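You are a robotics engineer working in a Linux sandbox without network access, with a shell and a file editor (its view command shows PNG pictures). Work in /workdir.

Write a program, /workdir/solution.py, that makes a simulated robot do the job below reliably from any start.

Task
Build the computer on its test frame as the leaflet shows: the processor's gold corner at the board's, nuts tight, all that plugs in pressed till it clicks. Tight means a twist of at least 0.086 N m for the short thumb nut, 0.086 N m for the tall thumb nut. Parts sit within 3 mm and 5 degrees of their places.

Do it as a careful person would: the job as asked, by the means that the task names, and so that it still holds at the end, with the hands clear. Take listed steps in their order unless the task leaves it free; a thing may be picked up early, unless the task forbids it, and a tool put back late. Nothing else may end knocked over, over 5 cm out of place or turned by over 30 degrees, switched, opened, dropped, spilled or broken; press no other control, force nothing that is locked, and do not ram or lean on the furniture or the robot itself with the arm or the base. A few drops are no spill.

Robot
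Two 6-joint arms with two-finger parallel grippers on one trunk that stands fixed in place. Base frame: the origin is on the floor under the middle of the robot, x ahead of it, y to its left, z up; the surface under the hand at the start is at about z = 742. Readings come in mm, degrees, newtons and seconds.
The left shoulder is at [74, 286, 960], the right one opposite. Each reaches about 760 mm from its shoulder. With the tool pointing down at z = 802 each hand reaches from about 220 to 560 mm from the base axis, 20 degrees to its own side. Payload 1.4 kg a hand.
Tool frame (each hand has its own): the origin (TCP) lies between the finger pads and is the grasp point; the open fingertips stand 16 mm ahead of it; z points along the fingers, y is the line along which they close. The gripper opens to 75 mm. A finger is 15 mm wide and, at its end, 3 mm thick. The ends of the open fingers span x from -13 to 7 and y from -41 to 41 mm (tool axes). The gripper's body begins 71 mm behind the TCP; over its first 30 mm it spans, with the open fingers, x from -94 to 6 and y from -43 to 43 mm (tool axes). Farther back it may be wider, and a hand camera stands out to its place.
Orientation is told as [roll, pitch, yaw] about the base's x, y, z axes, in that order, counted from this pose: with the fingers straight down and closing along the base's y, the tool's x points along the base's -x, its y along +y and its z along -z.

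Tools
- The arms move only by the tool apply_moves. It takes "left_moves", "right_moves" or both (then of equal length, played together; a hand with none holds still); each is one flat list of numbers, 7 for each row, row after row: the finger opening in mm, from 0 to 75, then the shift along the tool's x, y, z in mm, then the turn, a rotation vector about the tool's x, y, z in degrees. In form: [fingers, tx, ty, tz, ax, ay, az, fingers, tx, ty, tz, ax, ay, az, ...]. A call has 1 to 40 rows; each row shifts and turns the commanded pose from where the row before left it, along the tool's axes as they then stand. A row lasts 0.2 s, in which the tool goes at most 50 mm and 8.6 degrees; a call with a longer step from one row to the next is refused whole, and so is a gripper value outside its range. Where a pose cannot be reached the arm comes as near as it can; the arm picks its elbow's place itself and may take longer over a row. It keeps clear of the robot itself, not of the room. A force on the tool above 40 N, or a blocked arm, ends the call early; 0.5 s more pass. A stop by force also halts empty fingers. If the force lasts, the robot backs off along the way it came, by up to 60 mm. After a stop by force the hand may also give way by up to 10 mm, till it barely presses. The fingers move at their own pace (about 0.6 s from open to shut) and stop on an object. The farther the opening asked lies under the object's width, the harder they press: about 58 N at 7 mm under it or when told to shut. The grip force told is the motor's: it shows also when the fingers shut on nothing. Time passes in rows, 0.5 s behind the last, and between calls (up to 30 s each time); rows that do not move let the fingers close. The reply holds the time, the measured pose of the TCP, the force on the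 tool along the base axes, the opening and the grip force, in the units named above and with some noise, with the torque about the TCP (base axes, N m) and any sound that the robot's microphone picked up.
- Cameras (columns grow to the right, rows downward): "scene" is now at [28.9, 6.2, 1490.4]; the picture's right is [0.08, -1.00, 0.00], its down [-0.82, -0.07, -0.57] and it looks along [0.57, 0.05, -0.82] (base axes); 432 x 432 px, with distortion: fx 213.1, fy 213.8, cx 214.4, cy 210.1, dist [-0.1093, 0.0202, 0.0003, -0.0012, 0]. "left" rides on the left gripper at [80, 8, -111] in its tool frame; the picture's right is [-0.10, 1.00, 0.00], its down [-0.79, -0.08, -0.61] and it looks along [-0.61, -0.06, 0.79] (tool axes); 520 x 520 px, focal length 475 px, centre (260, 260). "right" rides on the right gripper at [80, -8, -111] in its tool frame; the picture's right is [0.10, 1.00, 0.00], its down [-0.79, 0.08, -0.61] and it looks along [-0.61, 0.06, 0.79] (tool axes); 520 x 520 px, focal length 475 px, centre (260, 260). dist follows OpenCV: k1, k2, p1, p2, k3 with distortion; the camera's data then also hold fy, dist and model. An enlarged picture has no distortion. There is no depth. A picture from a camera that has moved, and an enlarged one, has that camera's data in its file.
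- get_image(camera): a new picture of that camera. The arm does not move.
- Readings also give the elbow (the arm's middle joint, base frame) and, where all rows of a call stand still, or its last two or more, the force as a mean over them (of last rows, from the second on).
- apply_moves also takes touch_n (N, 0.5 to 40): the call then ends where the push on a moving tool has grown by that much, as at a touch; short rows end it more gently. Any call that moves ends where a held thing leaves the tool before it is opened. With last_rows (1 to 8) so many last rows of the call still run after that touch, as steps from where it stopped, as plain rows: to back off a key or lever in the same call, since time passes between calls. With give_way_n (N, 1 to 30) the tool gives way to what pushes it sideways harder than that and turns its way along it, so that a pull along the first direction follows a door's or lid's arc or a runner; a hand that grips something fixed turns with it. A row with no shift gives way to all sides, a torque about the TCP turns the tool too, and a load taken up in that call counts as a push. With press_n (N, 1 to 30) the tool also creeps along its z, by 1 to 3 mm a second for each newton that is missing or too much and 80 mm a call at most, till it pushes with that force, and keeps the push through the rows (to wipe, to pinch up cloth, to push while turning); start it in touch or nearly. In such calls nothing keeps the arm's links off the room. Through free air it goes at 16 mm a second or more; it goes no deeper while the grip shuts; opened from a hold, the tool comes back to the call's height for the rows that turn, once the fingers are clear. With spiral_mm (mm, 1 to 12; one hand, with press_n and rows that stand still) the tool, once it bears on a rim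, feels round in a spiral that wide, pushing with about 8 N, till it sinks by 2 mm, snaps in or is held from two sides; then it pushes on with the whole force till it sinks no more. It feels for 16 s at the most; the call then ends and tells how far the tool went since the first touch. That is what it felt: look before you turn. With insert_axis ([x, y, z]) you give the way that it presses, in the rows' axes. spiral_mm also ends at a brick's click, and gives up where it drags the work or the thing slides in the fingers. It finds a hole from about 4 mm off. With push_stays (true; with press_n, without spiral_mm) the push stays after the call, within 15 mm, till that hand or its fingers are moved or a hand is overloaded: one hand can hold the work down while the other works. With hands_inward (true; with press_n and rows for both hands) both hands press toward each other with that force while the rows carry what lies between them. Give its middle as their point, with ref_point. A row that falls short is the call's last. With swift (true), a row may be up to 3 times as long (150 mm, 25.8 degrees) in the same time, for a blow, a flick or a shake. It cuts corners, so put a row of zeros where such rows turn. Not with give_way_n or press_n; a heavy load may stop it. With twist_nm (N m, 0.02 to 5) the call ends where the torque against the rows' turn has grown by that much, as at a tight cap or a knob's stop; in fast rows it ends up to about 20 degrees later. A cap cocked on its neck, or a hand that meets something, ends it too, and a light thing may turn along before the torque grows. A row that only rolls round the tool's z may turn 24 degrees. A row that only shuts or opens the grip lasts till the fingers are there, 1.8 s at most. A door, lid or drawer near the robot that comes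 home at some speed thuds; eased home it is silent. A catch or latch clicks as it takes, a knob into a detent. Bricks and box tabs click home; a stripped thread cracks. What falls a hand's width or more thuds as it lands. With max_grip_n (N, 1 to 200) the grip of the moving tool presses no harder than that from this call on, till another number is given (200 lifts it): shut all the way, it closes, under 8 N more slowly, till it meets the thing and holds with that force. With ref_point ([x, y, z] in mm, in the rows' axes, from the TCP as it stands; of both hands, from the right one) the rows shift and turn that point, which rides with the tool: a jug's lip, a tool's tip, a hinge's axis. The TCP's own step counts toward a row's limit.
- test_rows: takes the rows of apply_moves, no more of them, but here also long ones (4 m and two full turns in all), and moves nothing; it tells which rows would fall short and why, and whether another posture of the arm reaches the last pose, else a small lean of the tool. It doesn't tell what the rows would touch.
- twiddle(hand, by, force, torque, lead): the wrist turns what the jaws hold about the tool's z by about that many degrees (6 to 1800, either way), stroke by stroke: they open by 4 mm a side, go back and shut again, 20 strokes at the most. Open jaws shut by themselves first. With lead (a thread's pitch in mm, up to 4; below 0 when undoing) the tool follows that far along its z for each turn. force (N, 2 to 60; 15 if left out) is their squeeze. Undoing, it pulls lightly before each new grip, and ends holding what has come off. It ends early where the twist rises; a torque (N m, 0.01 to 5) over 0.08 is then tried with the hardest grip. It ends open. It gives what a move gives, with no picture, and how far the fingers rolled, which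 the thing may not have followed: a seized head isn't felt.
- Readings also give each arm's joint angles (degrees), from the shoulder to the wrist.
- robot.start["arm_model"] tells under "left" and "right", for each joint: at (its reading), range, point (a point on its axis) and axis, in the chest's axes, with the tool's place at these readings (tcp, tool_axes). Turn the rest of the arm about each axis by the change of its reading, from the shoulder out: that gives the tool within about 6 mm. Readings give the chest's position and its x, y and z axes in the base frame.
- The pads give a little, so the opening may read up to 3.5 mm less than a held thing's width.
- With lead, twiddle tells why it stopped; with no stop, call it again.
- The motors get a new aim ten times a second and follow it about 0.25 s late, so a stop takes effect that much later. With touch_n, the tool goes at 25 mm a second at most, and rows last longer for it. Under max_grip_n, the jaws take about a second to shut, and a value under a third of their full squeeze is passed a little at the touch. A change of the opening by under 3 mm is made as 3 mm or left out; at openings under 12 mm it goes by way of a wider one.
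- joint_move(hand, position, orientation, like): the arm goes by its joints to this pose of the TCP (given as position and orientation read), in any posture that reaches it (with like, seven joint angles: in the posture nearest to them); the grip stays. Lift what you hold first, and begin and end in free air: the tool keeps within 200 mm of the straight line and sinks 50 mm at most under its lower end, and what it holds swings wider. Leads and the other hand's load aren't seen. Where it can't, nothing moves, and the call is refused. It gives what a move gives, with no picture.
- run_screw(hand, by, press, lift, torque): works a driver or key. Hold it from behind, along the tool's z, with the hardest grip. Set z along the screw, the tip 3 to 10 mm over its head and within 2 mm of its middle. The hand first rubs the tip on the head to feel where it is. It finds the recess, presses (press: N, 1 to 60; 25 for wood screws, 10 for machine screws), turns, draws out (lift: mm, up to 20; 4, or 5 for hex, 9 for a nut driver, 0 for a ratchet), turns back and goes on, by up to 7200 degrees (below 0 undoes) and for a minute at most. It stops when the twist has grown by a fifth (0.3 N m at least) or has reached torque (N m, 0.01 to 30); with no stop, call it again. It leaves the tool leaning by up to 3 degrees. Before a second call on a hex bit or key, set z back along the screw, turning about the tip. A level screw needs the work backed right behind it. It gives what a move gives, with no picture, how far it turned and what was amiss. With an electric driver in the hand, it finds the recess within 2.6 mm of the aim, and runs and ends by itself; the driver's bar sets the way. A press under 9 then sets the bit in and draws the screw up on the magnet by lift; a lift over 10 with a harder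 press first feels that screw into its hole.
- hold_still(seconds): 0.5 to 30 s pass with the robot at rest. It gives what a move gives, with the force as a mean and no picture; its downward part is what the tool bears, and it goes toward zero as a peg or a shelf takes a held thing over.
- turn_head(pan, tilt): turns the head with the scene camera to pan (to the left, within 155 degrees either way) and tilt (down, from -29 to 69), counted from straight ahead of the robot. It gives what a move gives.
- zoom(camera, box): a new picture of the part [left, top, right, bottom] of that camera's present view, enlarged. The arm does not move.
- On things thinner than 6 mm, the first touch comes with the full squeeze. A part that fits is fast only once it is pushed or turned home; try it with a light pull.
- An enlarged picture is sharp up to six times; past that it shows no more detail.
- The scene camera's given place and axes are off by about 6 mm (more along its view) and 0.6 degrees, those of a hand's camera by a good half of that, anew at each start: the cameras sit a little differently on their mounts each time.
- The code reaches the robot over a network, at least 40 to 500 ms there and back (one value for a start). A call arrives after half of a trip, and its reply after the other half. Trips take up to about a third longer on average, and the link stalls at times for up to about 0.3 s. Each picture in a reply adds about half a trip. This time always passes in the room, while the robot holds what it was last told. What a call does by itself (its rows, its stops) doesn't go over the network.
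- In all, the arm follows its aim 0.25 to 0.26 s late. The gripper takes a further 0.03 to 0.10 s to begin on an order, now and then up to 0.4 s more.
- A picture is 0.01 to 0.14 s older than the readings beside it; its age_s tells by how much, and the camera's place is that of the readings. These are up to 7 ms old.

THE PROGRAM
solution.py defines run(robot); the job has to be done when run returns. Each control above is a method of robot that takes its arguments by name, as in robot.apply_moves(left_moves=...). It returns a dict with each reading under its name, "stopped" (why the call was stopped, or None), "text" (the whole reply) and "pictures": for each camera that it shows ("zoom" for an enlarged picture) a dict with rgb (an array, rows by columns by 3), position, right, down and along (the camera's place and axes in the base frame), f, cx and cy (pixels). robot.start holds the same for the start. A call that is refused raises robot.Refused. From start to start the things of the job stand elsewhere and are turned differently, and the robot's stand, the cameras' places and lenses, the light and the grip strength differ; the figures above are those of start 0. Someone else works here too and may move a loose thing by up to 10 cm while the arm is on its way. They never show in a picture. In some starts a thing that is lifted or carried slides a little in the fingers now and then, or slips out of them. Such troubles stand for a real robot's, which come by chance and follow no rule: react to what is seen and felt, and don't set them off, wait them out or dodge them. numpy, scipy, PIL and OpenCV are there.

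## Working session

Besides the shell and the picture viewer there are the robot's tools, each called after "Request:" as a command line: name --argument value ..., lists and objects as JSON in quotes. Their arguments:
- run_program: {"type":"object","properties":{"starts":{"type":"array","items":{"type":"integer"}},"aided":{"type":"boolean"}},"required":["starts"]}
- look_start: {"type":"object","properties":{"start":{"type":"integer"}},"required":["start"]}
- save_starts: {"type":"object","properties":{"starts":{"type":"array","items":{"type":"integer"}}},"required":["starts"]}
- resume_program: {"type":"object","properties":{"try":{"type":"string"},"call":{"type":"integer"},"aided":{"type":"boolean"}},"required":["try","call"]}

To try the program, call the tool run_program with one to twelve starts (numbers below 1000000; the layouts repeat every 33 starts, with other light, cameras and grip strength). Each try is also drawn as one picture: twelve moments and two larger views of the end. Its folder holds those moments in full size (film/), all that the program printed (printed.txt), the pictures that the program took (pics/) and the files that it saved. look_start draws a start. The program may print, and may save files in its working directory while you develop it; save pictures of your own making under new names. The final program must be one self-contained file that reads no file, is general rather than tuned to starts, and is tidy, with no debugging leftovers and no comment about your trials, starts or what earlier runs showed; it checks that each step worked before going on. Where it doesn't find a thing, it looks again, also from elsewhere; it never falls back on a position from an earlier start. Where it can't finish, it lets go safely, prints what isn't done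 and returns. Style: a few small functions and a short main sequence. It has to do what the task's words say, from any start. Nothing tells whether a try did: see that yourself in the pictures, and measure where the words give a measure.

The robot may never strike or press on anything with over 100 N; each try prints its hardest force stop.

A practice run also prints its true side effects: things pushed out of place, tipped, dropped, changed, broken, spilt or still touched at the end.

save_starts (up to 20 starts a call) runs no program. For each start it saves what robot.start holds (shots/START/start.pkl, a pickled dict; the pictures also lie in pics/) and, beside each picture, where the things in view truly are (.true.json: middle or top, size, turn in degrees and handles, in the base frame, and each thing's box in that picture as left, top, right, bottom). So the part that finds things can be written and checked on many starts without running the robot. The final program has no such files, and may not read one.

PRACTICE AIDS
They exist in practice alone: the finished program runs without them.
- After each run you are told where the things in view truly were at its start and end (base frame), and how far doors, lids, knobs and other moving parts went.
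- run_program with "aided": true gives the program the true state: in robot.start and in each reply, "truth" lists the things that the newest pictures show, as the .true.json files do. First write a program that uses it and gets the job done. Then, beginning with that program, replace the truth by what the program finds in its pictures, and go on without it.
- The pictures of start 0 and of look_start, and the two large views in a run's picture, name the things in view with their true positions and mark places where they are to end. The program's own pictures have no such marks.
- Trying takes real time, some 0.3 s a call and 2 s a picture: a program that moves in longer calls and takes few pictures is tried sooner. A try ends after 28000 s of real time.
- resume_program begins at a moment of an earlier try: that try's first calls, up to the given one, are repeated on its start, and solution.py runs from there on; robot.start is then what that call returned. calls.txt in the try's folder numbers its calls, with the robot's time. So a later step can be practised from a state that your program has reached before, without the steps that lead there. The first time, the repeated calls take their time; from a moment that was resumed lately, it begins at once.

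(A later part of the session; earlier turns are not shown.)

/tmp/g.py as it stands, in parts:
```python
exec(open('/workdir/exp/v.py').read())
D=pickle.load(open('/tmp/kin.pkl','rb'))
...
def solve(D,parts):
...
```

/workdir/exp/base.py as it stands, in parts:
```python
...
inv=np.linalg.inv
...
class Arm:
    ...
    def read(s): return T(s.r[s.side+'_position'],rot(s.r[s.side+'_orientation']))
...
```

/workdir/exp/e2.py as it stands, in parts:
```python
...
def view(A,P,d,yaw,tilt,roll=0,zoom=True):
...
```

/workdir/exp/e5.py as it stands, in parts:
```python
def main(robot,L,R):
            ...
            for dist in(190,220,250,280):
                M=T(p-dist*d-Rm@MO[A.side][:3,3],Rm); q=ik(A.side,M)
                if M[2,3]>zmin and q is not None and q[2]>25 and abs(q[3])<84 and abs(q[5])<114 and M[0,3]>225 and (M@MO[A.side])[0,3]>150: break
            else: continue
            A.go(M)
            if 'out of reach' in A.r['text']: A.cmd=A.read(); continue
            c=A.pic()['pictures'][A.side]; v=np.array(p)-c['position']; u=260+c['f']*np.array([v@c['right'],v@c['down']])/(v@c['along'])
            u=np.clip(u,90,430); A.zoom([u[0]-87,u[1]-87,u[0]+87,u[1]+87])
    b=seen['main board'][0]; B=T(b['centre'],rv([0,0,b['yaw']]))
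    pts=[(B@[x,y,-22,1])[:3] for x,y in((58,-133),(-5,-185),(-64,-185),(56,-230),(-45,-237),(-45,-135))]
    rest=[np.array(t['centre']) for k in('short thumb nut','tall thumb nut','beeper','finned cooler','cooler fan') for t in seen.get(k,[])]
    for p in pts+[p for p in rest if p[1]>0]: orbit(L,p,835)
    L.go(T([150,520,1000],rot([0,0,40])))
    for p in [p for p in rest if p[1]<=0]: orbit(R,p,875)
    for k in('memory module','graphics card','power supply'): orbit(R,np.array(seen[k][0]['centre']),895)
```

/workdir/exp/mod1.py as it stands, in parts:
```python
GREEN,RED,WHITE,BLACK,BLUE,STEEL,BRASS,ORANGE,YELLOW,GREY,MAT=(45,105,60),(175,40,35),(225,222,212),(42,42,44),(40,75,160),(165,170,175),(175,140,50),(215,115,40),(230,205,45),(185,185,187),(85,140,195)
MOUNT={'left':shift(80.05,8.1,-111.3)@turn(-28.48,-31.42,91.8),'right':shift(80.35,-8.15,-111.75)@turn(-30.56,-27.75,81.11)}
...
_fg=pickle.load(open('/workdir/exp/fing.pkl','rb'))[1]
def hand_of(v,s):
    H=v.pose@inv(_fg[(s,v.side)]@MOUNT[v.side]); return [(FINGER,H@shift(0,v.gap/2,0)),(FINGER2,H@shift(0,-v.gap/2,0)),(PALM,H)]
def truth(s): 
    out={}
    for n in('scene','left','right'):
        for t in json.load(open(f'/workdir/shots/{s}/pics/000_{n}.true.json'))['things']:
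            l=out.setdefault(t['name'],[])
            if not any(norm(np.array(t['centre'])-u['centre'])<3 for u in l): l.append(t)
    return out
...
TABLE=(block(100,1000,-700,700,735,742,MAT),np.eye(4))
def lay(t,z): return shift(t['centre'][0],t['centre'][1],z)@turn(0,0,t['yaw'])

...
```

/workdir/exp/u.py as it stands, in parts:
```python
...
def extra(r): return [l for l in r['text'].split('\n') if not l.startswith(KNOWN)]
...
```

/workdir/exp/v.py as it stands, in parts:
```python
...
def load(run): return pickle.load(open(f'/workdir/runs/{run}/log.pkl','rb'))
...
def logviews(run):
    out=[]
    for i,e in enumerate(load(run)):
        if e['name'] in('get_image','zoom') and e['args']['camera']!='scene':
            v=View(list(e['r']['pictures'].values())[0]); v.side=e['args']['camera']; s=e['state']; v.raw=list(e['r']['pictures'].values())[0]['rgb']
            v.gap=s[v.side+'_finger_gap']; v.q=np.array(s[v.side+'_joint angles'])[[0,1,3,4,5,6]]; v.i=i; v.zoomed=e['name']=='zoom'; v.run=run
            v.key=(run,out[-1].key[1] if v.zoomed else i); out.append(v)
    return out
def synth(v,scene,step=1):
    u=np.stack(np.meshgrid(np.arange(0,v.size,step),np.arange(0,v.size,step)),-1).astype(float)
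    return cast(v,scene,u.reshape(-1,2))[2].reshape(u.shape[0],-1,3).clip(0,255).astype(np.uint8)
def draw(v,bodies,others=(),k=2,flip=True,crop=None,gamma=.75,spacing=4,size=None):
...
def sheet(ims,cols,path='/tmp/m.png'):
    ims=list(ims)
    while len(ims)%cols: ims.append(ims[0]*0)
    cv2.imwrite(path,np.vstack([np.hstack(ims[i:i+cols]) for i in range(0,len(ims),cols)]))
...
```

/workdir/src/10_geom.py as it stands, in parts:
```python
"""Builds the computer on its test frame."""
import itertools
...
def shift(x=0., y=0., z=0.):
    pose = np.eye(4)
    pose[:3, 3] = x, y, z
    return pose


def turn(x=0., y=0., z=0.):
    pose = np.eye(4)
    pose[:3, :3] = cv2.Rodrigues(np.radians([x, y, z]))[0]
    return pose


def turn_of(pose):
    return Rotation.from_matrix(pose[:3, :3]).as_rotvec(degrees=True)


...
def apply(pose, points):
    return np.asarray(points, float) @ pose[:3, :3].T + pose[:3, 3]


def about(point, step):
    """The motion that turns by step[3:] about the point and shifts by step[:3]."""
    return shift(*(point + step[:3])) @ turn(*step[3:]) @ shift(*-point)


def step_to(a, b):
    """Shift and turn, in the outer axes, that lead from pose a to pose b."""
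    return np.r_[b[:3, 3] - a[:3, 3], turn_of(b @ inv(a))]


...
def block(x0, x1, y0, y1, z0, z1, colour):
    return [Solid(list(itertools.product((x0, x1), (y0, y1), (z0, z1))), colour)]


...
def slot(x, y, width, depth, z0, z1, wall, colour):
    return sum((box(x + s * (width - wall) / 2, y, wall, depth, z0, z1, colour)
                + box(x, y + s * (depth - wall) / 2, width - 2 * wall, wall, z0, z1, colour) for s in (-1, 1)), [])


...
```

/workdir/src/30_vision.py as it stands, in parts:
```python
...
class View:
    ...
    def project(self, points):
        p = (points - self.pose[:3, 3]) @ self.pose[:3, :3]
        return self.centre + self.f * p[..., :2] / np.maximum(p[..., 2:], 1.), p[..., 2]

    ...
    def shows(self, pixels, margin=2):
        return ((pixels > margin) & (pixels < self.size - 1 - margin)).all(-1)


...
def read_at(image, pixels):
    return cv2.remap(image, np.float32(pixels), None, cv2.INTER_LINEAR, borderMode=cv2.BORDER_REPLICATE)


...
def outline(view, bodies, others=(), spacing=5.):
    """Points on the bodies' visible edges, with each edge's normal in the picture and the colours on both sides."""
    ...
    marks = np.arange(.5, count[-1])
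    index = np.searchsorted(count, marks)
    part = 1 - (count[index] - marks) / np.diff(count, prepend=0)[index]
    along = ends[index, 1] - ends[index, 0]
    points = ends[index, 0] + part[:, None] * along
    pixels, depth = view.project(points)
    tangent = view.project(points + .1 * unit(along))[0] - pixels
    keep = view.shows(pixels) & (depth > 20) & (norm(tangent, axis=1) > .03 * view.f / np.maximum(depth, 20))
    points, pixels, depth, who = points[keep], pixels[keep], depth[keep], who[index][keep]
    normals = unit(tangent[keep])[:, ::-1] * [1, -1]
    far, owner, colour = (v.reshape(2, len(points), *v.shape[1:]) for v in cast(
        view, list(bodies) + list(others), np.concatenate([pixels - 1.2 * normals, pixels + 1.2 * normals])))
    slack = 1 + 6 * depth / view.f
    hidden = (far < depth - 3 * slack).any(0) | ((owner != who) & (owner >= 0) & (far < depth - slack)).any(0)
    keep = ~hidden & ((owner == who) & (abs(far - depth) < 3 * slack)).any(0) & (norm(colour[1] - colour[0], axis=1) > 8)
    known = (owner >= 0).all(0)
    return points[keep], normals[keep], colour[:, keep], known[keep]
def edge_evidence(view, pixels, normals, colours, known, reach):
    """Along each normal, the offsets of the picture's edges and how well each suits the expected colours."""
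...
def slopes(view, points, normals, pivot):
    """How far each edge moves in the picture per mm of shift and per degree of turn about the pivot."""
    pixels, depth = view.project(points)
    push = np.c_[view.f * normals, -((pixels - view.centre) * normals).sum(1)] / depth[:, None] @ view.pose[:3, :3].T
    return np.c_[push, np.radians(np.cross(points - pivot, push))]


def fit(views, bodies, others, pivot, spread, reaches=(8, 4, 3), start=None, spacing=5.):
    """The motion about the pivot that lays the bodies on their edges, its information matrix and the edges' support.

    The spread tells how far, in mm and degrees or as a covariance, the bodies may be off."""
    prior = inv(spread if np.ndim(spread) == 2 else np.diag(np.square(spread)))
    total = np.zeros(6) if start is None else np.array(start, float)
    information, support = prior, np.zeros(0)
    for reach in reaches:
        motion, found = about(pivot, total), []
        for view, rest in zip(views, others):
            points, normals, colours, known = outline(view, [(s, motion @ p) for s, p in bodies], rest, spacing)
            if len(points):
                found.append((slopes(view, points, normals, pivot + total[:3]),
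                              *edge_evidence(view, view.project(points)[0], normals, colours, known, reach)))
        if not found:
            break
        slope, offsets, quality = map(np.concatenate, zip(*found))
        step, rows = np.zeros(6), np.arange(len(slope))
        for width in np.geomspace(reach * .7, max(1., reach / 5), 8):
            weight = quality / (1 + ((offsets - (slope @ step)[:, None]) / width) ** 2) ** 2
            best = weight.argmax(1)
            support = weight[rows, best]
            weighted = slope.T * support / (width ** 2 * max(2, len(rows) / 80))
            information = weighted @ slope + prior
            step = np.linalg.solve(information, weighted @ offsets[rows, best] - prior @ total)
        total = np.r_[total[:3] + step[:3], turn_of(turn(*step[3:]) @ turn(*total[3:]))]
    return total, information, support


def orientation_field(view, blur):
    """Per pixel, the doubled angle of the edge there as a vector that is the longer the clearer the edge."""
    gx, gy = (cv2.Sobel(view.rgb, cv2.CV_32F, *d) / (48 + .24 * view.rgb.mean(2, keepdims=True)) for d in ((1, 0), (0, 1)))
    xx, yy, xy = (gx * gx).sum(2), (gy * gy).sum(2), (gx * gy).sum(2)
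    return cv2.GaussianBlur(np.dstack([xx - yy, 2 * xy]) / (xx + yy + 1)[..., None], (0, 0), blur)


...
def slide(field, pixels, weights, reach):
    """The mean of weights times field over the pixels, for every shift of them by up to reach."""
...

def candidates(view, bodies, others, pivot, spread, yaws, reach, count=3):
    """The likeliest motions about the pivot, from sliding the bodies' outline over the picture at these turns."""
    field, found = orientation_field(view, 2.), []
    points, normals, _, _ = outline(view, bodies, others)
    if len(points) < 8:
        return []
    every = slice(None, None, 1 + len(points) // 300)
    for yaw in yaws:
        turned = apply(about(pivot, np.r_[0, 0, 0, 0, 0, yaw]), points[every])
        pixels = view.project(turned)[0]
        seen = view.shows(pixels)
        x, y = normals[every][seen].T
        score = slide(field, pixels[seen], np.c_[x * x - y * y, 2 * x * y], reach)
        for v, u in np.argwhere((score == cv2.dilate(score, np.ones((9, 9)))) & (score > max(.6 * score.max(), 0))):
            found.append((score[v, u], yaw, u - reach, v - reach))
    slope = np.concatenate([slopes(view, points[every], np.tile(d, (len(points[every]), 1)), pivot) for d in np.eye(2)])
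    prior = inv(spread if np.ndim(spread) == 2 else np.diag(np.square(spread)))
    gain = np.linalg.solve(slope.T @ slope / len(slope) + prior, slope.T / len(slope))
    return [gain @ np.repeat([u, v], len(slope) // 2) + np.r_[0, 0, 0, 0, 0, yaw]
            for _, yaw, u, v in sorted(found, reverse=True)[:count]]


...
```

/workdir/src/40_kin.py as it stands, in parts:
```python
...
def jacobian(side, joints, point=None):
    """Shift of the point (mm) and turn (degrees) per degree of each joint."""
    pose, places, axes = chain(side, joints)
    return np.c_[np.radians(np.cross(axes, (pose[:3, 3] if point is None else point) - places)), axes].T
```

View /tmp/m.png

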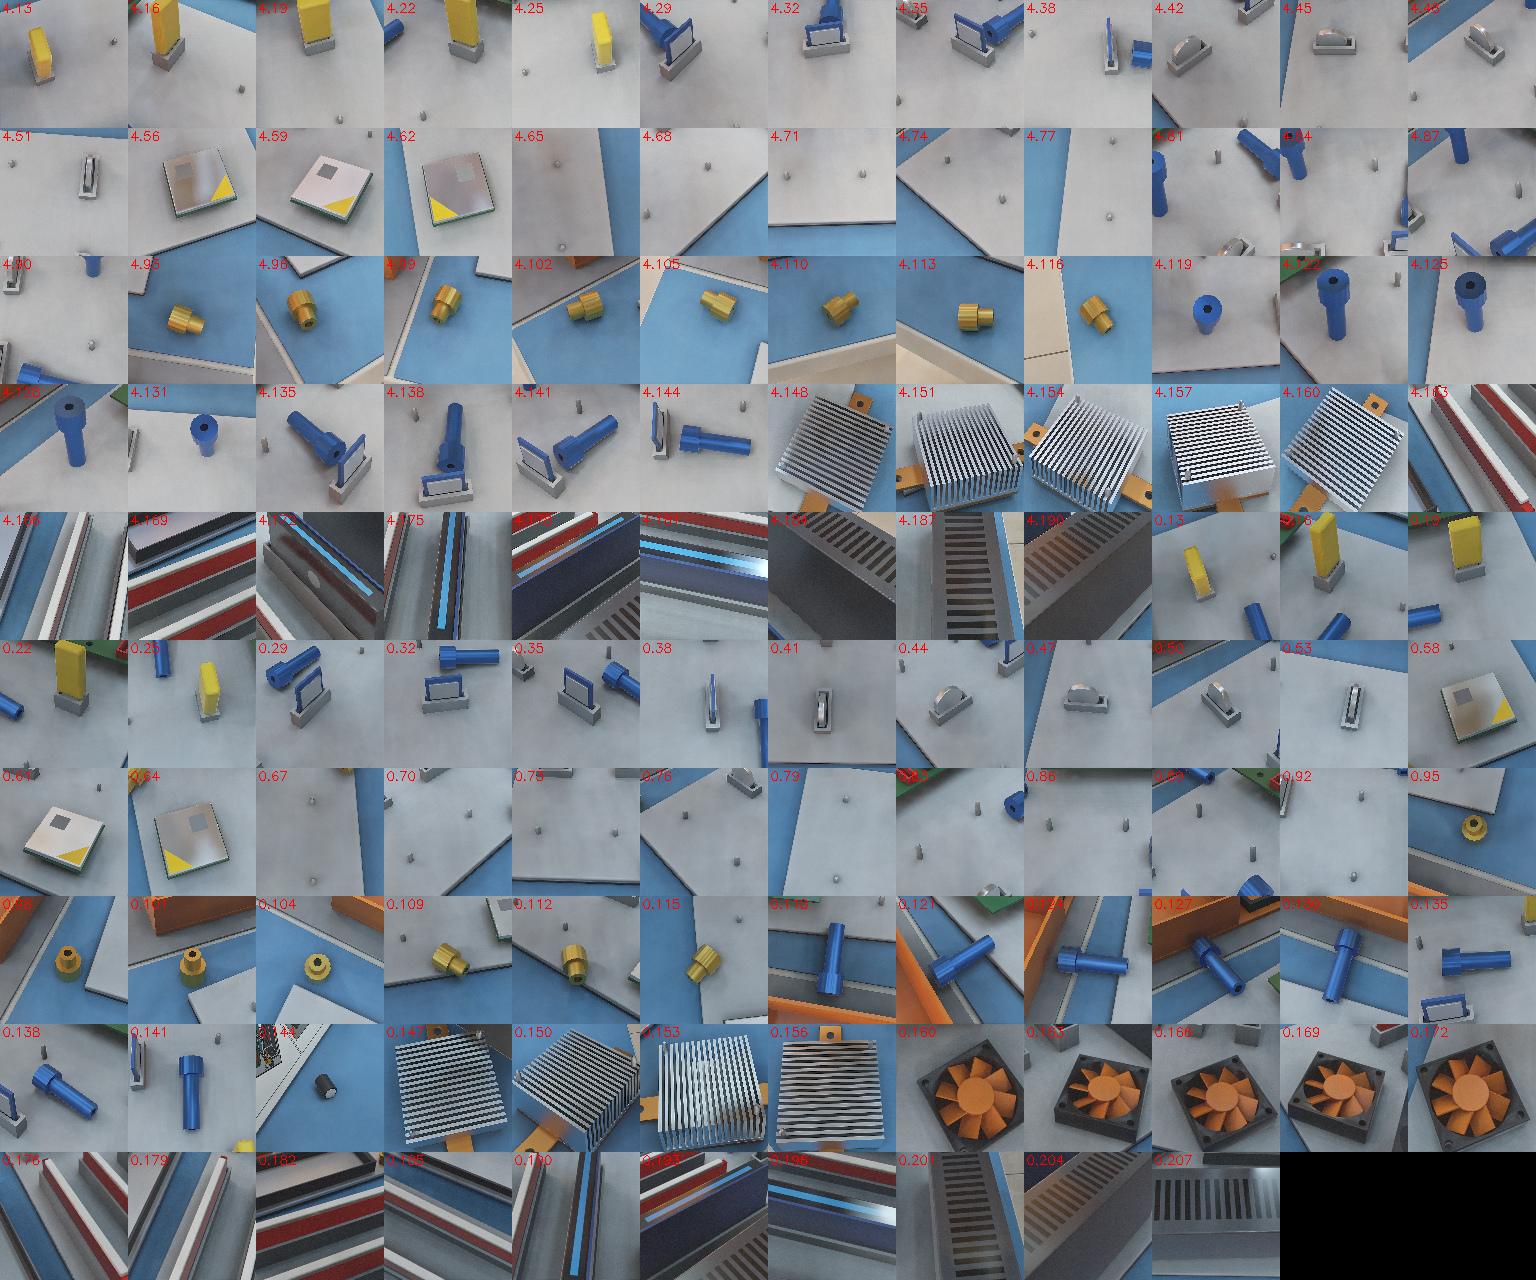

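```bash
cd /workdir && python3 - <<'E'
s=open('src/30_vision.py').read()
s=s[:s.index('def candidates(')]+'''def candidates(view, points, normals, pivot, spread, reach, count):
    """The likeliest motions about the pivot, from sliding and turning these edges over the picture."""
    field, found = orientation_field(view, 2.), []
    slope = np.concatenate([slopes(view, points, np.tile(d, (len(points), 1)), pivot) for d in np.eye(2)])
    gain = np.linalg.solve(slope.T @ slope / len(slope) + inv(spread), slope.T / len(slope))
    pixels = view.project(points)[0]
    notch = np.degrees(6 / max(norm(pixels - pixels.mean(0), axis=1).mean(), 30))
    turns = int(min(2.5 * spread[5, 5] ** .5, 180) / notch + .5)
    for yaw in notch * np.arange(-turns, turns + 1):
        motion = about(points.mean(0), np.r_[0, 0, 0, 0, 0, yaw])
        pixels = view.project(apply(motion, points))[0]
        seen = view.shows(pixels)
        x, y = (normals[seen] @ turn(z=-yaw * view.pose[2, 2])[:2, :2]).T
        score = slide(field, pixels[seen], np.c_[x * x - y * y, 2 * x * y], reach)
        for v, u in np.argwhere((score == cv2.dilate(score, np.ones((9, 9)))) & (score > max(.6 * score.max(), 0))):
            step = gain @ np.repeat([u - reach, v - reach], len(points)) + np.r_[apply(motion, pivot) - pivot, 0, 0, yaw]
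            found.append((score[v, u] * (1 - .3 * np.hypot(u - reach, v - reach) ** 2 / reach ** 2), step))
    return [step for _, step in sorted(found, key=lambda f: -f[0])[:count]]


def locate(view, bodies, others, pivot, spread):
    """Like fit, with a search first where the bodies may be more than a few pixels from where they are expected."""
    points, normals, _, _ = outline(view, bodies, others)
    if len(points) < 10:
        return np.zeros(6), inv(spread), np.zeros(0)
    every = slice(None, None, 1 + len(points) // 250)
    slope = slopes(view, points[every], normals[every], pivot)
    reach = int(min(2.8 * np.percentile((slope @ spread * slope).sum(1), 90) ** .5, 110))
    starts = [None] + (candidates(view, points[every], normals[every], pivot, spread, reach, 3) if reach > 8 else [])
    tries = [fit(view, bodies, others, pivot, spread, (8, 5), start, 7.) for start in starts]
    best = max(tries, key=lambda t: t[2].sum() / max(len(t[2]), len(points) / 2) - .003 * t[0] @ inv(spread) @ t[0])
    return fit(view, bodies, others, pivot, spread, (4, 3), best[0], 4.)
'''
a=s.index('def fit('); b=s.index('def orientation_field')
s=s[:a]+'''def fit(view, bodies, others, pivot, spread, reaches, start, spacing):
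    """The motion about the pivot that lays the bodies on their edges, its information matrix and each edge's support.

    The spread is the covariance of that motion beforehand."""
    prior = inv(spread)
    total, information, support = np.zeros(6) if start is None else start, prior, np.zeros(0)
    for reach in reaches:
        motion = about(pivot, total)
        points, normals, colours, known = outline(view, [(s, motion @ p) for s, p in bodies], others, spacing)
        if len(points) < 5:
            return total, prior, np.zeros(0)
        slope = slopes(view, points, normals, pivot + total[:3])
        offsets, quality = edge_evidence(view, view.project(points)[0], normals, colours, known, reach)
        step, rows = np.zeros(6), np.arange(len(points))
        for width in np.geomspace(reach * .7, max(1., reach / 5), 8):
            weight = quality / (1 + ((offsets - (slope @ step)[:, None]) / width) ** 2) ** 2
            best = weight.argmax(1)
            support = weight[rows, best]
            weighted = slope.T * support / (width ** 2 * max(2, len(rows) / 100))
            information = weighted @ slope + prior
            step = np.linalg.solve(information, weighted @ offsets[rows, best] - prior @ total)
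        total = np.r_[total[:3] + step[:3], turn_of(turn(*step[3:]) @ turn(*total[3:]))]
    return total, information, support


'''+s[b:]
s=s.replace("    points, pixels, depth, who = points[keep]","    if not keep.any():\n        return np.zeros((0, 3)), np.zeros((0, 2)), np.zeros((2, 0, 3)), np.zeros(0, bool)\n    points, pixels, depth, who = points[keep]")
open('src/30_vision.py','w').write(s)
E
cat > src/50_world.py <<'E'


# ---------------------------------------------------------------- what is where: one Kalman filter over things, hands and cameras

def lever(point, pivot):
    """Restates a small motion about a point as one about the pivot."""
    matrix = np.eye(6)
    matrix[:3, 3:] = np.radians(np.cross(np.eye(3), pivot - point)).T
    return matrix


def both(pose):
    return np.kron(np.eye(2), pose[:3, :3])


class Thing:
    """A shape whose pose is known, within some doubt, in the axes of the thing that carries it."""

    def __init__(self, world, name, solids, parent=None, local=None, doubt=(0,) * 6):
        self.world, self.name, self.solids = world, name, solids
        self.parent, self.local = parent, np.eye(4) if local is None else local
        self.states = world.admit(self, doubt)

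    def base(self):
        return self.parent.pose() if self.parent else np.eye(4)

    def pose(self):
        return self.base() @ self.local

    def place(self):
        return self.pose()[:3, 3]

    def levers(self, pivot):
        """How the thing moves about the pivot with each of the filter's states."""
        matrix = self.parent.levers(pivot) if self.parent else np.zeros((6, len(self.world.doubt)))
        matrix[:, self.states] += lever(self.place(), pivot) @ both(self.base())
        return matrix

    def correct(self, change):
        self.local = about(self.local[:3, 3], change[self.states]) @ self.local

    def loosen(self, doubt, axes=None, pivot=None):
        """Adds doubt: mm and degrees along the axes of a pose (the base's if none), about a pivot (the thing's origin)."""
        spread = both(self.base()).T @ (np.eye(6) if pivot is None else lever(pivot, self.place()))
        spread = spread @ both(np.eye(4) if axes is None else axes) * doubt
        self.world.doubt[self.states, self.states] += spread @ spread.T

    def settle(self, parent, local, doubt):
        """Forgets where the thing was and takes it to be at this pose on the parent."""
        self.parent, self.local = parent, local
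        self.world.doubt[self.states] = self.world.doubt[:, self.states] = 0
        self.loosen(doubt, self.pose())

    def hand_to(self, parent):
        """From now on the thing, where it is, moves with this parent (None: it stands on the table)."""
        pose, change = self.pose(), np.eye(len(self.world.doubt))
        relative = self.levers(pose[:3, 3]) - (parent.levers(pose[:3, 3]) if parent else 0)
        self.parent = parent
        self.local = inv(self.base()) @ pose
        change[self.states] = both(self.base()).T @ relative
        self.world.doubt = change @ self.world.doubt @ change.T

    def bodies(self):
        return [(self.solids, self.pose())] if self.solids else []

    def rides_on(self, other):
        return self is other or bool(self.parent) and self.parent.rides_on(other)


class Hand(Thing):
    """A gripper. Its pose is the reading, corrected for errors of the tool, the joints, the stand and for passing play."""

    PLAY = np.array([1.4, 1.4, 1.4, .25, .25, .25])

    def __init__(self, world, side):
        super().__init__(world, side, None, doubt=np.r_[[2] * 3, [1.5] * 3, [.6, 1, 1, 2.5, 1.5, 2], [4] * 3, [.4] * 3, self.PLAY])
        self.side, self.errors, self.gap = side, np.zeros(24), 75.
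        self.reading = self.joints = None
        self.camera = Thing(world, side, None, self, MOUNT[side], (3, 1.7, 3.7, .3, .3, .3))

    def effects(self, reading, joints):
        stand = lever(np.array([60, 300 * SIDE[self.side], 960.]), reading[:3, 3])
        return np.hstack([both(reading), jacobian(self.side, joints), stand, np.eye(6)])

    def take(self, reading, joints):
        """Takes in a new reading; the farther the arm has gone, the less of its play is as it was."""
        if self.reading is not None:
            keep, play = np.exp(-norm(step_to(self.reading, reading) * [1, 1, 1, 3, 3, 3]) / 250), self.states.stop - 6
            doubt = self.world.doubt
            self.errors[18:] *= keep
            doubt[play:play + 6] *= keep
            doubt[:, play:play + 6] *= keep
            doubt[play:play + 6, play:play + 6] += np.diag(self.PLAY ** 2 * (1 - keep ** 2))
        self.reading, self.joints, self.effect = reading, joints, self.effects(reading, joints)

    def pose(self):
        return about(self.reading[:3, 3], self.effect @ self.errors) @ self.reading

    def levers(self, pivot):
        matrix = np.zeros((6, len(self.world.doubt)))
        matrix[:, self.states] = lever(self.place(), pivot) @ self.effect
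        return matrix

    def correct(self, change):
        self.errors += change[self.states]

    def bodies(self, pose=None, gap=None):
        pose, gap = self.pose() if pose is None else pose, self.gap if gap is None else gap
        return [(FINGERS[0], pose @ shift(y=gap / 2)), (FINGERS[1], pose @ shift(y=-gap / 2)), (PALM, pose)]


class World:
    FLOOR = np.diag([.15, .15, .15, .05, .05, .05]) ** 2

    def __init__(self):
        self.things, self.doubt = [], np.zeros((0, 0))

    def admit(self, thing, doubt):
        known = len(self.doubt)
        self.doubt = np.pad(self.doubt, (0, len(doubt)))
        self.doubt[known:, known:] = np.diag(np.square(doubt))
        self.things.append(thing)
        return slice(known, len(self.doubt))

    def bodies(self, without=()):
        return [body for thing in self.things if thing not in without for body in thing.bodies()]

    def spread(self, thing, other, pivot):
        """The levers and the covariance of one thing's motion against another's."""
        levers = thing.levers(pivot) - other.levers(pivot)
        return levers, levers @ self.doubt @ levers.T + self.FLOOR

    def learn(self, levers, spread, motion, information):
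        gain = self.doubt @ levers.T @ inv(spread)
        self.doubt = self.doubt - gain @ (spread - inv(information)) @ gain.T
        self.doubt = (self.doubt + self.doubt.T) / 2
        for thing in self.things:
            thing.correct(gain @ motion)

    def observe(self, view, camera, things, least=.33, bodies=None):
        """Fits these things, as one, to the view and learns from it if their edges are there. Gives the edges' support."""
        view.pose, pivot = camera.pose(), things[0].place()
        levers, spread = self.spread(things[0], camera, pivot)
        bodies = bodies or [body for thing in things for body in thing.bodies()]
        motion, information, support = locate(view, bodies, self.bodies(things), pivot, spread)
        if len(support) < 12 or support.mean() < least:
            return 0. if len(support) >= 12 else None
        self.learn(levers, spread, motion, information)
        view.pose = camera.pose()
        return support.mean()
E
cat > exp/mod2.py <<'E'
HOLD=(150,152,155)
PL=dict(x0=-93,x1=104,y0=-267,y1=79,th=3,p1=-68,p2=-19,py1=-135,py2=-237,pd=3.5,ph1=10,ph2=6,bx=59,by=-180,bd=3,bh=5,
  sx=58,sy=-133,sw=18,sd=10,sh=10,wx=-5,wy=-185,ww=30,wd=7.5,wh=8,cx=-64,cy=-185,cw=27,cd=8.5,ch=7)
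def ltray(P):
    g=type('P',(),P); m=block(g.x0,g.x1,g.y0,g.y1,-g.th,0,GREY)+block(g.x0+1,g.x1-1,g.y0+1,g.y1-1,-6,-g.th,BLACK)
    for x in(g.p1,g.p2): m+=rod(x,g.py1,g.pd,0,g.ph1,HOLD)+rod(x,g.py2,g.pd,0,g.ph2,HOLD)
    m+=rod(g.bx,g.by,g.bd,0,g.bh,HOLD)+slot(g.sx,g.sy,g.sw,g.sd,0,g.sh,2,HOLD)+slot(g.wx,g.wy,g.ww,g.wd,0,g.wh,2,HOLD)+slot(g.cx,g.cy,g.cw,g.cd,0,g.ch,2,HOLD)
    return dict(t=m)
PR=dict(x0=-20,x1=190,y0=-190,y1=190,th=3,rw=11.5,rl=139,rh=18,gx=90,gy=0,gw=21,gl=137,gh=25,sw=13,sl=77,sh=20)
def rtray(P):
    g=type('P',(),P); m=block(g.x0,g.x1,g.y0,g.y1,-g.th,0,GREY)+block(g.x0+1,g.x1-1,g.y0+1,g.y1-1,-6,-g.th,BLACK)
    for x in(0,42): m+=slot(x,0,g.rw,g.rl,0,g.rh,2,HOLD)
    for x in(0,45): m+=slot(x,145,g.sw,g.sl,0,g.sh,2,HOLD)
    return dict(t=m+slot(g.gx,g.gy,g.gw,g.gl,0,g.gh,2,HOLD))
def truth2(s):
    t=truth(s)
    if s in(0,4): t.update(pickle.load(open(f'/workdir/runs/012_start{s}/seen.pkl','rb')))
    return t
def rtray_pose(tr):
    a=max(tr['memory module'],key=lambda t:t['centre'][1]); b=max(tr['solid state drive'],key=lambda t:t['centre'][1]); d=np.array(b['centre'])-a['centre']
    return shift(a['centre'][0],a['centre'][1],748)@turn(0,0,np.degrees(np.arctan2(d[1],d[0]))-90)
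def replay(run,s,extra=lambda w,tr:[],use=None):
    tr=truth2(s); w=World(); H={k:Hand(w,k) for k in SIDE}; Thing(w,'table',TABLE[0])
    for k,h in H.items(): h.camera.settle(h,_fg[(s,k)]@MOUNT[k],[.3,.3,.3,.2,.2,.2]); h.take(shift(150,600*SIDE[k],1000)@turn(0,180,0),np.zeros(6))
    fr=Thing(w,'frame',FRAME,None,lay(tr['test frame'][0],749),(.5,.5,1,.01,.01,.3)); lt=Thing(w,'ltray',ltray(PL)['t'],None,lay(tr['main board'][0],748),(.5,.5,.1,.01,.01,.3))
    bd=Thing(w,'board',BOARD,lt,shift(0,0,15.7),(.01,)*6); rt=Thing(w,'rtray',rtray(PR)['t'],None,rtray_pose(tr),(1,1,.1,.01,.01,.4))
    T_=dict(frame=fr,ltray=lt,board=bd,rtray=rt); more=extra(w,tr,T_); views=logviews(run)
    for rep in range(2):
        for v in views:
            h=H[v.side]; h.gap=v.gap; h.take(v.told@inv(MOUNT[v.side]),v.q); v.sup={}
            if not v.zoomed or rep:
                for g in use:
                    th=[T_[k] for k in g]; v.pose=h.camera.pose()
                    if len(outline(v,[b for t in th for b in t.bodies()],h.bodies())[0])>(150 if not v.zoomed else 40): v.sup[g[0]]=w.observe(v,h.camera,th)
            v.pose=h.camera.pose(); v.s=s; v.hand=h.bodies()
    return views,{k:t.pose() for k,t in T_.items()},w
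E
cat > /tmp/e.py <<'E'
exec(open('/workdir/exp/v.py').read()); exec(open('/workdir/exp/mod1.py').read()); exec(open('/workdir/exp/mod2.py').read())
views,W,w=replay('012_start4',4,lambda *a:[],[('board',),('frame',)])
A={v.i:v for v in views}; print({v.i:{k:round(x or 0,2) for k,x in v.sup.items()} for v in views if v.sup})
b=[(ltray(PL)['t'],W['ltray']),(rtray(PR)['t'],W['rtray']),(BOARD,W['board'])]
sheet([draw(A[i],b,A[i].hand,k=1,spacing=5) for i in(15,31,47,162,168,177)],3)
E
rm -f /tmp/m.png; time python3 /tmp/e.py
```

```text
Traceback (most recent call last):
  File "/tmp/e.py", line 2, in <module>
    views,W,w=replay('012_start4',4,lambda *a:[],[('board',),('frame',)])
              ~~~~~~^^^^^^^^^^^^^^^^^^^^^^^^^^^^^^^^^^^^^^^^^^^^^^^^^^^^^
  File "<string>", line 24, in replay
  File "/workdir/src/50_world.py", line 52, in settle
    self.loosen(doubt, self.pose())
                       ~~~~~~~~~^^
  File "/workdir/src/50_world.py", line 28, in pose
    return self.base() @ self.local
           ~~~~~~~~~^^
  File "/workdir/src/50_world.py", line 25, in base
    return self.parent.pose() if self.parent else np.eye(4)
           ~~~~~~~~~~~~~~~~^^
  File "/workdir/src/50_world.py", line 97, in pose
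    return about(self.reading[:3, 3], self.effect @ self.errors) @ self.reading
                 ~~~~~~~~~~~~^^^^^^^
TypeError: 'NoneType' object is not subscriptable

real	0m0.453s
user	0m0.590s
sys	0m0.058s
```

View /tmp/m.png

```text
The path /tmp/m.png does not exist. Please provide a valid path.
```

```bash
cd /workdir && python3 - <<'E'
s=open('exp/mod2.py').read()
s=s.replace("h.camera.settle(h,_fg[(s,k)]@MOUNT[k],[.3,.3,.3,.2,.2,.2]); h.take(shift(150,600*SIDE[k],1000)@turn(0,180,0),np.zeros(6))","h.take(shift(150,600*SIDE[k],1000)@turn(0,180,0),np.zeros(6)); h.camera.settle(h,_fg[(s,k)]@MOUNT[k],[.3,.3,.3,.2,.2,.2])")
open('exp/mod2.py','w').write(s)
E
time python3 /tmp/e.py
```

```text
{12: {'board': np.float64(0.6), 'frame': np.float64(0.52)}, 15: {'board': np.float64(0.71), 'frame': np.float64(0.65)}, 18: {'board': np.float64(0.66), 'frame': np.float64(0.48)}, 21: {'board': np.float64(0.64)}, 24: {'board': np.float64(0.57)}, 28: {'board': np.float64(0.66), 'frame': np.float64(0.57)}, 31: {'board': np.float64(0.6)}, 34: {'board': np.float64(0.63)}, 37: {'board': np.float64(0.62)}, 41: {'board': np.float64(0.59), 'frame': np.float64(0.53)}, 44: {'board': np.float64(0.52)}, 47: {'board': np.float64(0.68)}, 55: {'board': np.float64(0.65), 'frame': np.float64(0.4)}, 58: {'board': np.float64(0.61)}, 67: {'board': np.float64(0.55), 'frame': np.float64(0.53)}, 70: {'board': np.float64(0.59)}, 73: {'board': np.float64(0.67)}, 80: {'board': np.float64(0.64), 'frame': np.float64(0.56)}, 83: {'board': np.float64(0.62)}, 86: {'board': np.float64(0.66)}, 89: {'board': np.float64(0.7)}, 95: {'board': np.float64(0.57)}, 112: {'board': np.float64(0.57)}, 118: {'board': np.float64(0.63)}, 121: {'board': np.float64(0.61), 'frame': np.float64(0.65)}, 122: {'board': np.float64(0.39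)}, 124: {'board': np.float64(0.61)}, 127: {'board': np.float64(0.72)}, 128: {'board': np.float64(0.78)}, 130: {'board': np.float64(0.68)}, 134: {'board': np.float64(0.69), 'frame': np.float64(0.59)}, 137: {'board': np.float64(0.61)}, 140: {'board': np.float64(0.64)}, 143: {'board': np.float64(0.66)}, 150: {'frame': np.float64(0.6)}, 153: {'frame': np.float64(0.48)}, 156: {'board': np.float64(0.52), 'frame': np.float64(0.5)}, 162: {'frame': np.float64(0.45)}, 163: {'frame': np.float64(0.34)}, 165: {'frame': np.float64(0.5)}, 166: {'frame': np.float64(0.34)}, 168: {'board': np.float64(0.57), 'frame': np.float64(0.52)}, 169: {'frame': 0}, 174: {'frame': np.float64(0.38)}, 177: {'frame': np.float64(0.52)}, 180: {'frame': np.float64(0.56)}, 189: {'frame': np.float64(0.41)}}
real	0m14.568s
user	0m14.290s
sys	0m0.459s
```

View /tmp/m.png

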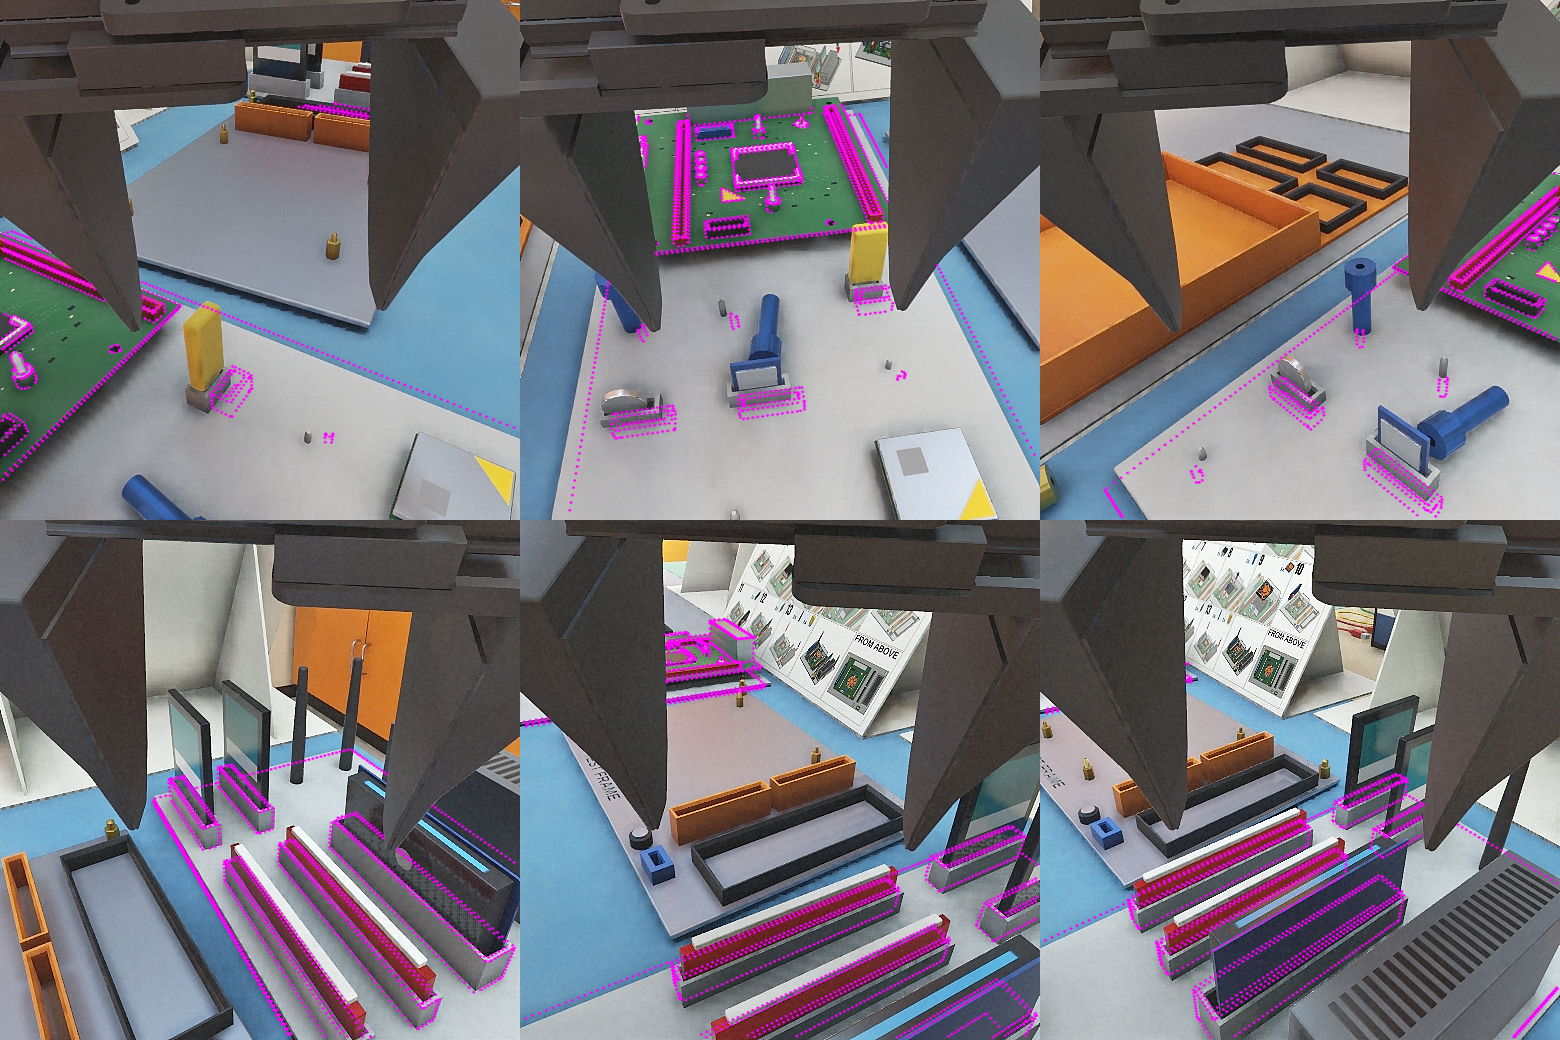

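```bash
cd /workdir && cat >> exp/v.py <<'E'
def rectify(views,M,xr,yr,s,grid=20,z=0):
    Xg,Yg=np.meshgrid(np.arange(xr[0],xr[1],1/s),np.arange(yr[1],yr[0],-1/s)); P=apply(M,np.stack([Xg,Yg,Xg*0+z],-1)); st=[]
    for v in views:
        u,d=v.project(P); m=v.shows(u)&(d>30)&(d<450)
        if hasattr(v,'hand'):
            k=cv2.dilate((synth(v,v.hand,4)[...,0]>0).astype(np.uint8),np.ones((7,7))); m&=read_at(k,u/4)==0
        im=read_at(v.rgb,u); im[~m]=np.nan; st.append(im)
    import warnings; warnings.simplefilter('ignore'); can=np.nan_to_num(np.nanmedian(st,0)).astype(np.uint8)[...,::-1].copy()
    for x in np.arange(np.ceil(xr[0]/grid)*grid,xr[1],grid):
        cv2.putText(can,'%d'%x,(int((x-xr[0])*s)-10,12),0,.4,(0,0,255),1)
        for y in np.arange(np.ceil(yr[0]/grid)*grid,yr[1],grid): cv2.circle(can,(int(round((x-xr[0])*s)),int(round((yr[1]-y)*s))),1,(255,0,255),-1)
    for y in np.arange(np.ceil(yr[0]/grid)*grid,yr[1],grid): cv2.putText(can,'%d'%y,(0,int((yr[1]-y)*s)+4),0,.4,(0,0,255),1)
    return can
E
cat > /tmp/e.py <<'E'
exec(open('/workdir/exp/v.py').read()); exec(open('/workdir/exp/mod1.py').read()); exec(open('/workdir/exp/mod2.py').read())
out={}
for run,s in(('012_start4',4),('012_start0',0),('009_start2',2)):
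    views,W,w=replay(run,s,lambda *a:[],[('board',),('frame',)]); out[s]=({v.i:(v.pose,v.sup) for v in views},W); print(s,W['frame'][:3,3]-lay(truth2(s)['test frame'][0],749)[:3,3])
pickle.dump(out,open('/workdir/exp/poses.pkl','wb'))
E
python3 /tmp/e.py; cat >> exp/mod2.py <<'E'
def posed(s):
    p,W=pickle.load(open('/workdir/exp/poses.pkl','rb'))[s]; views=logviews({4:'012_start4',0:'012_start0',2:'009_start2'}[s])
    for v in views: v.pose,v.sup=p[v.i]; v.s=s; v.hand=hand_of(v,s)
    return views,W
E
cat > /tmp/e2.py <<'E'
exec(open('/workdir/exp/v.py').read()); exec(open('/workdir/exp/mod1.py').read()); exec(open('/workdir/exp/mod2.py').read())
ims=[]
for s in(4,0):
    views,W=posed(s); ims.append(rectify([v for v in views if v.sup.get('board') and not v.zoomed],W['ltray'],(-115,115),(-280,100),2.2))
views,W=posed(2); ims.append(rectify([v for v in views if v.side=='right' and not v.zoomed],W['rtray'],(-40,210),(-240,219),2.2*380/459))
h=min(i.shape[0] for i in ims); cv2.imwrite('/tmp/m.png',np.hstack([i[:h] for i in ims]))
E
rm -f /tmp/m.png; python3 /tmp/e2.py
```

```text
4 [0.23 0.88 0.02]
0 [0.32 0.7  0.07]
2 [-0.03 -1.58 -0.01]
```

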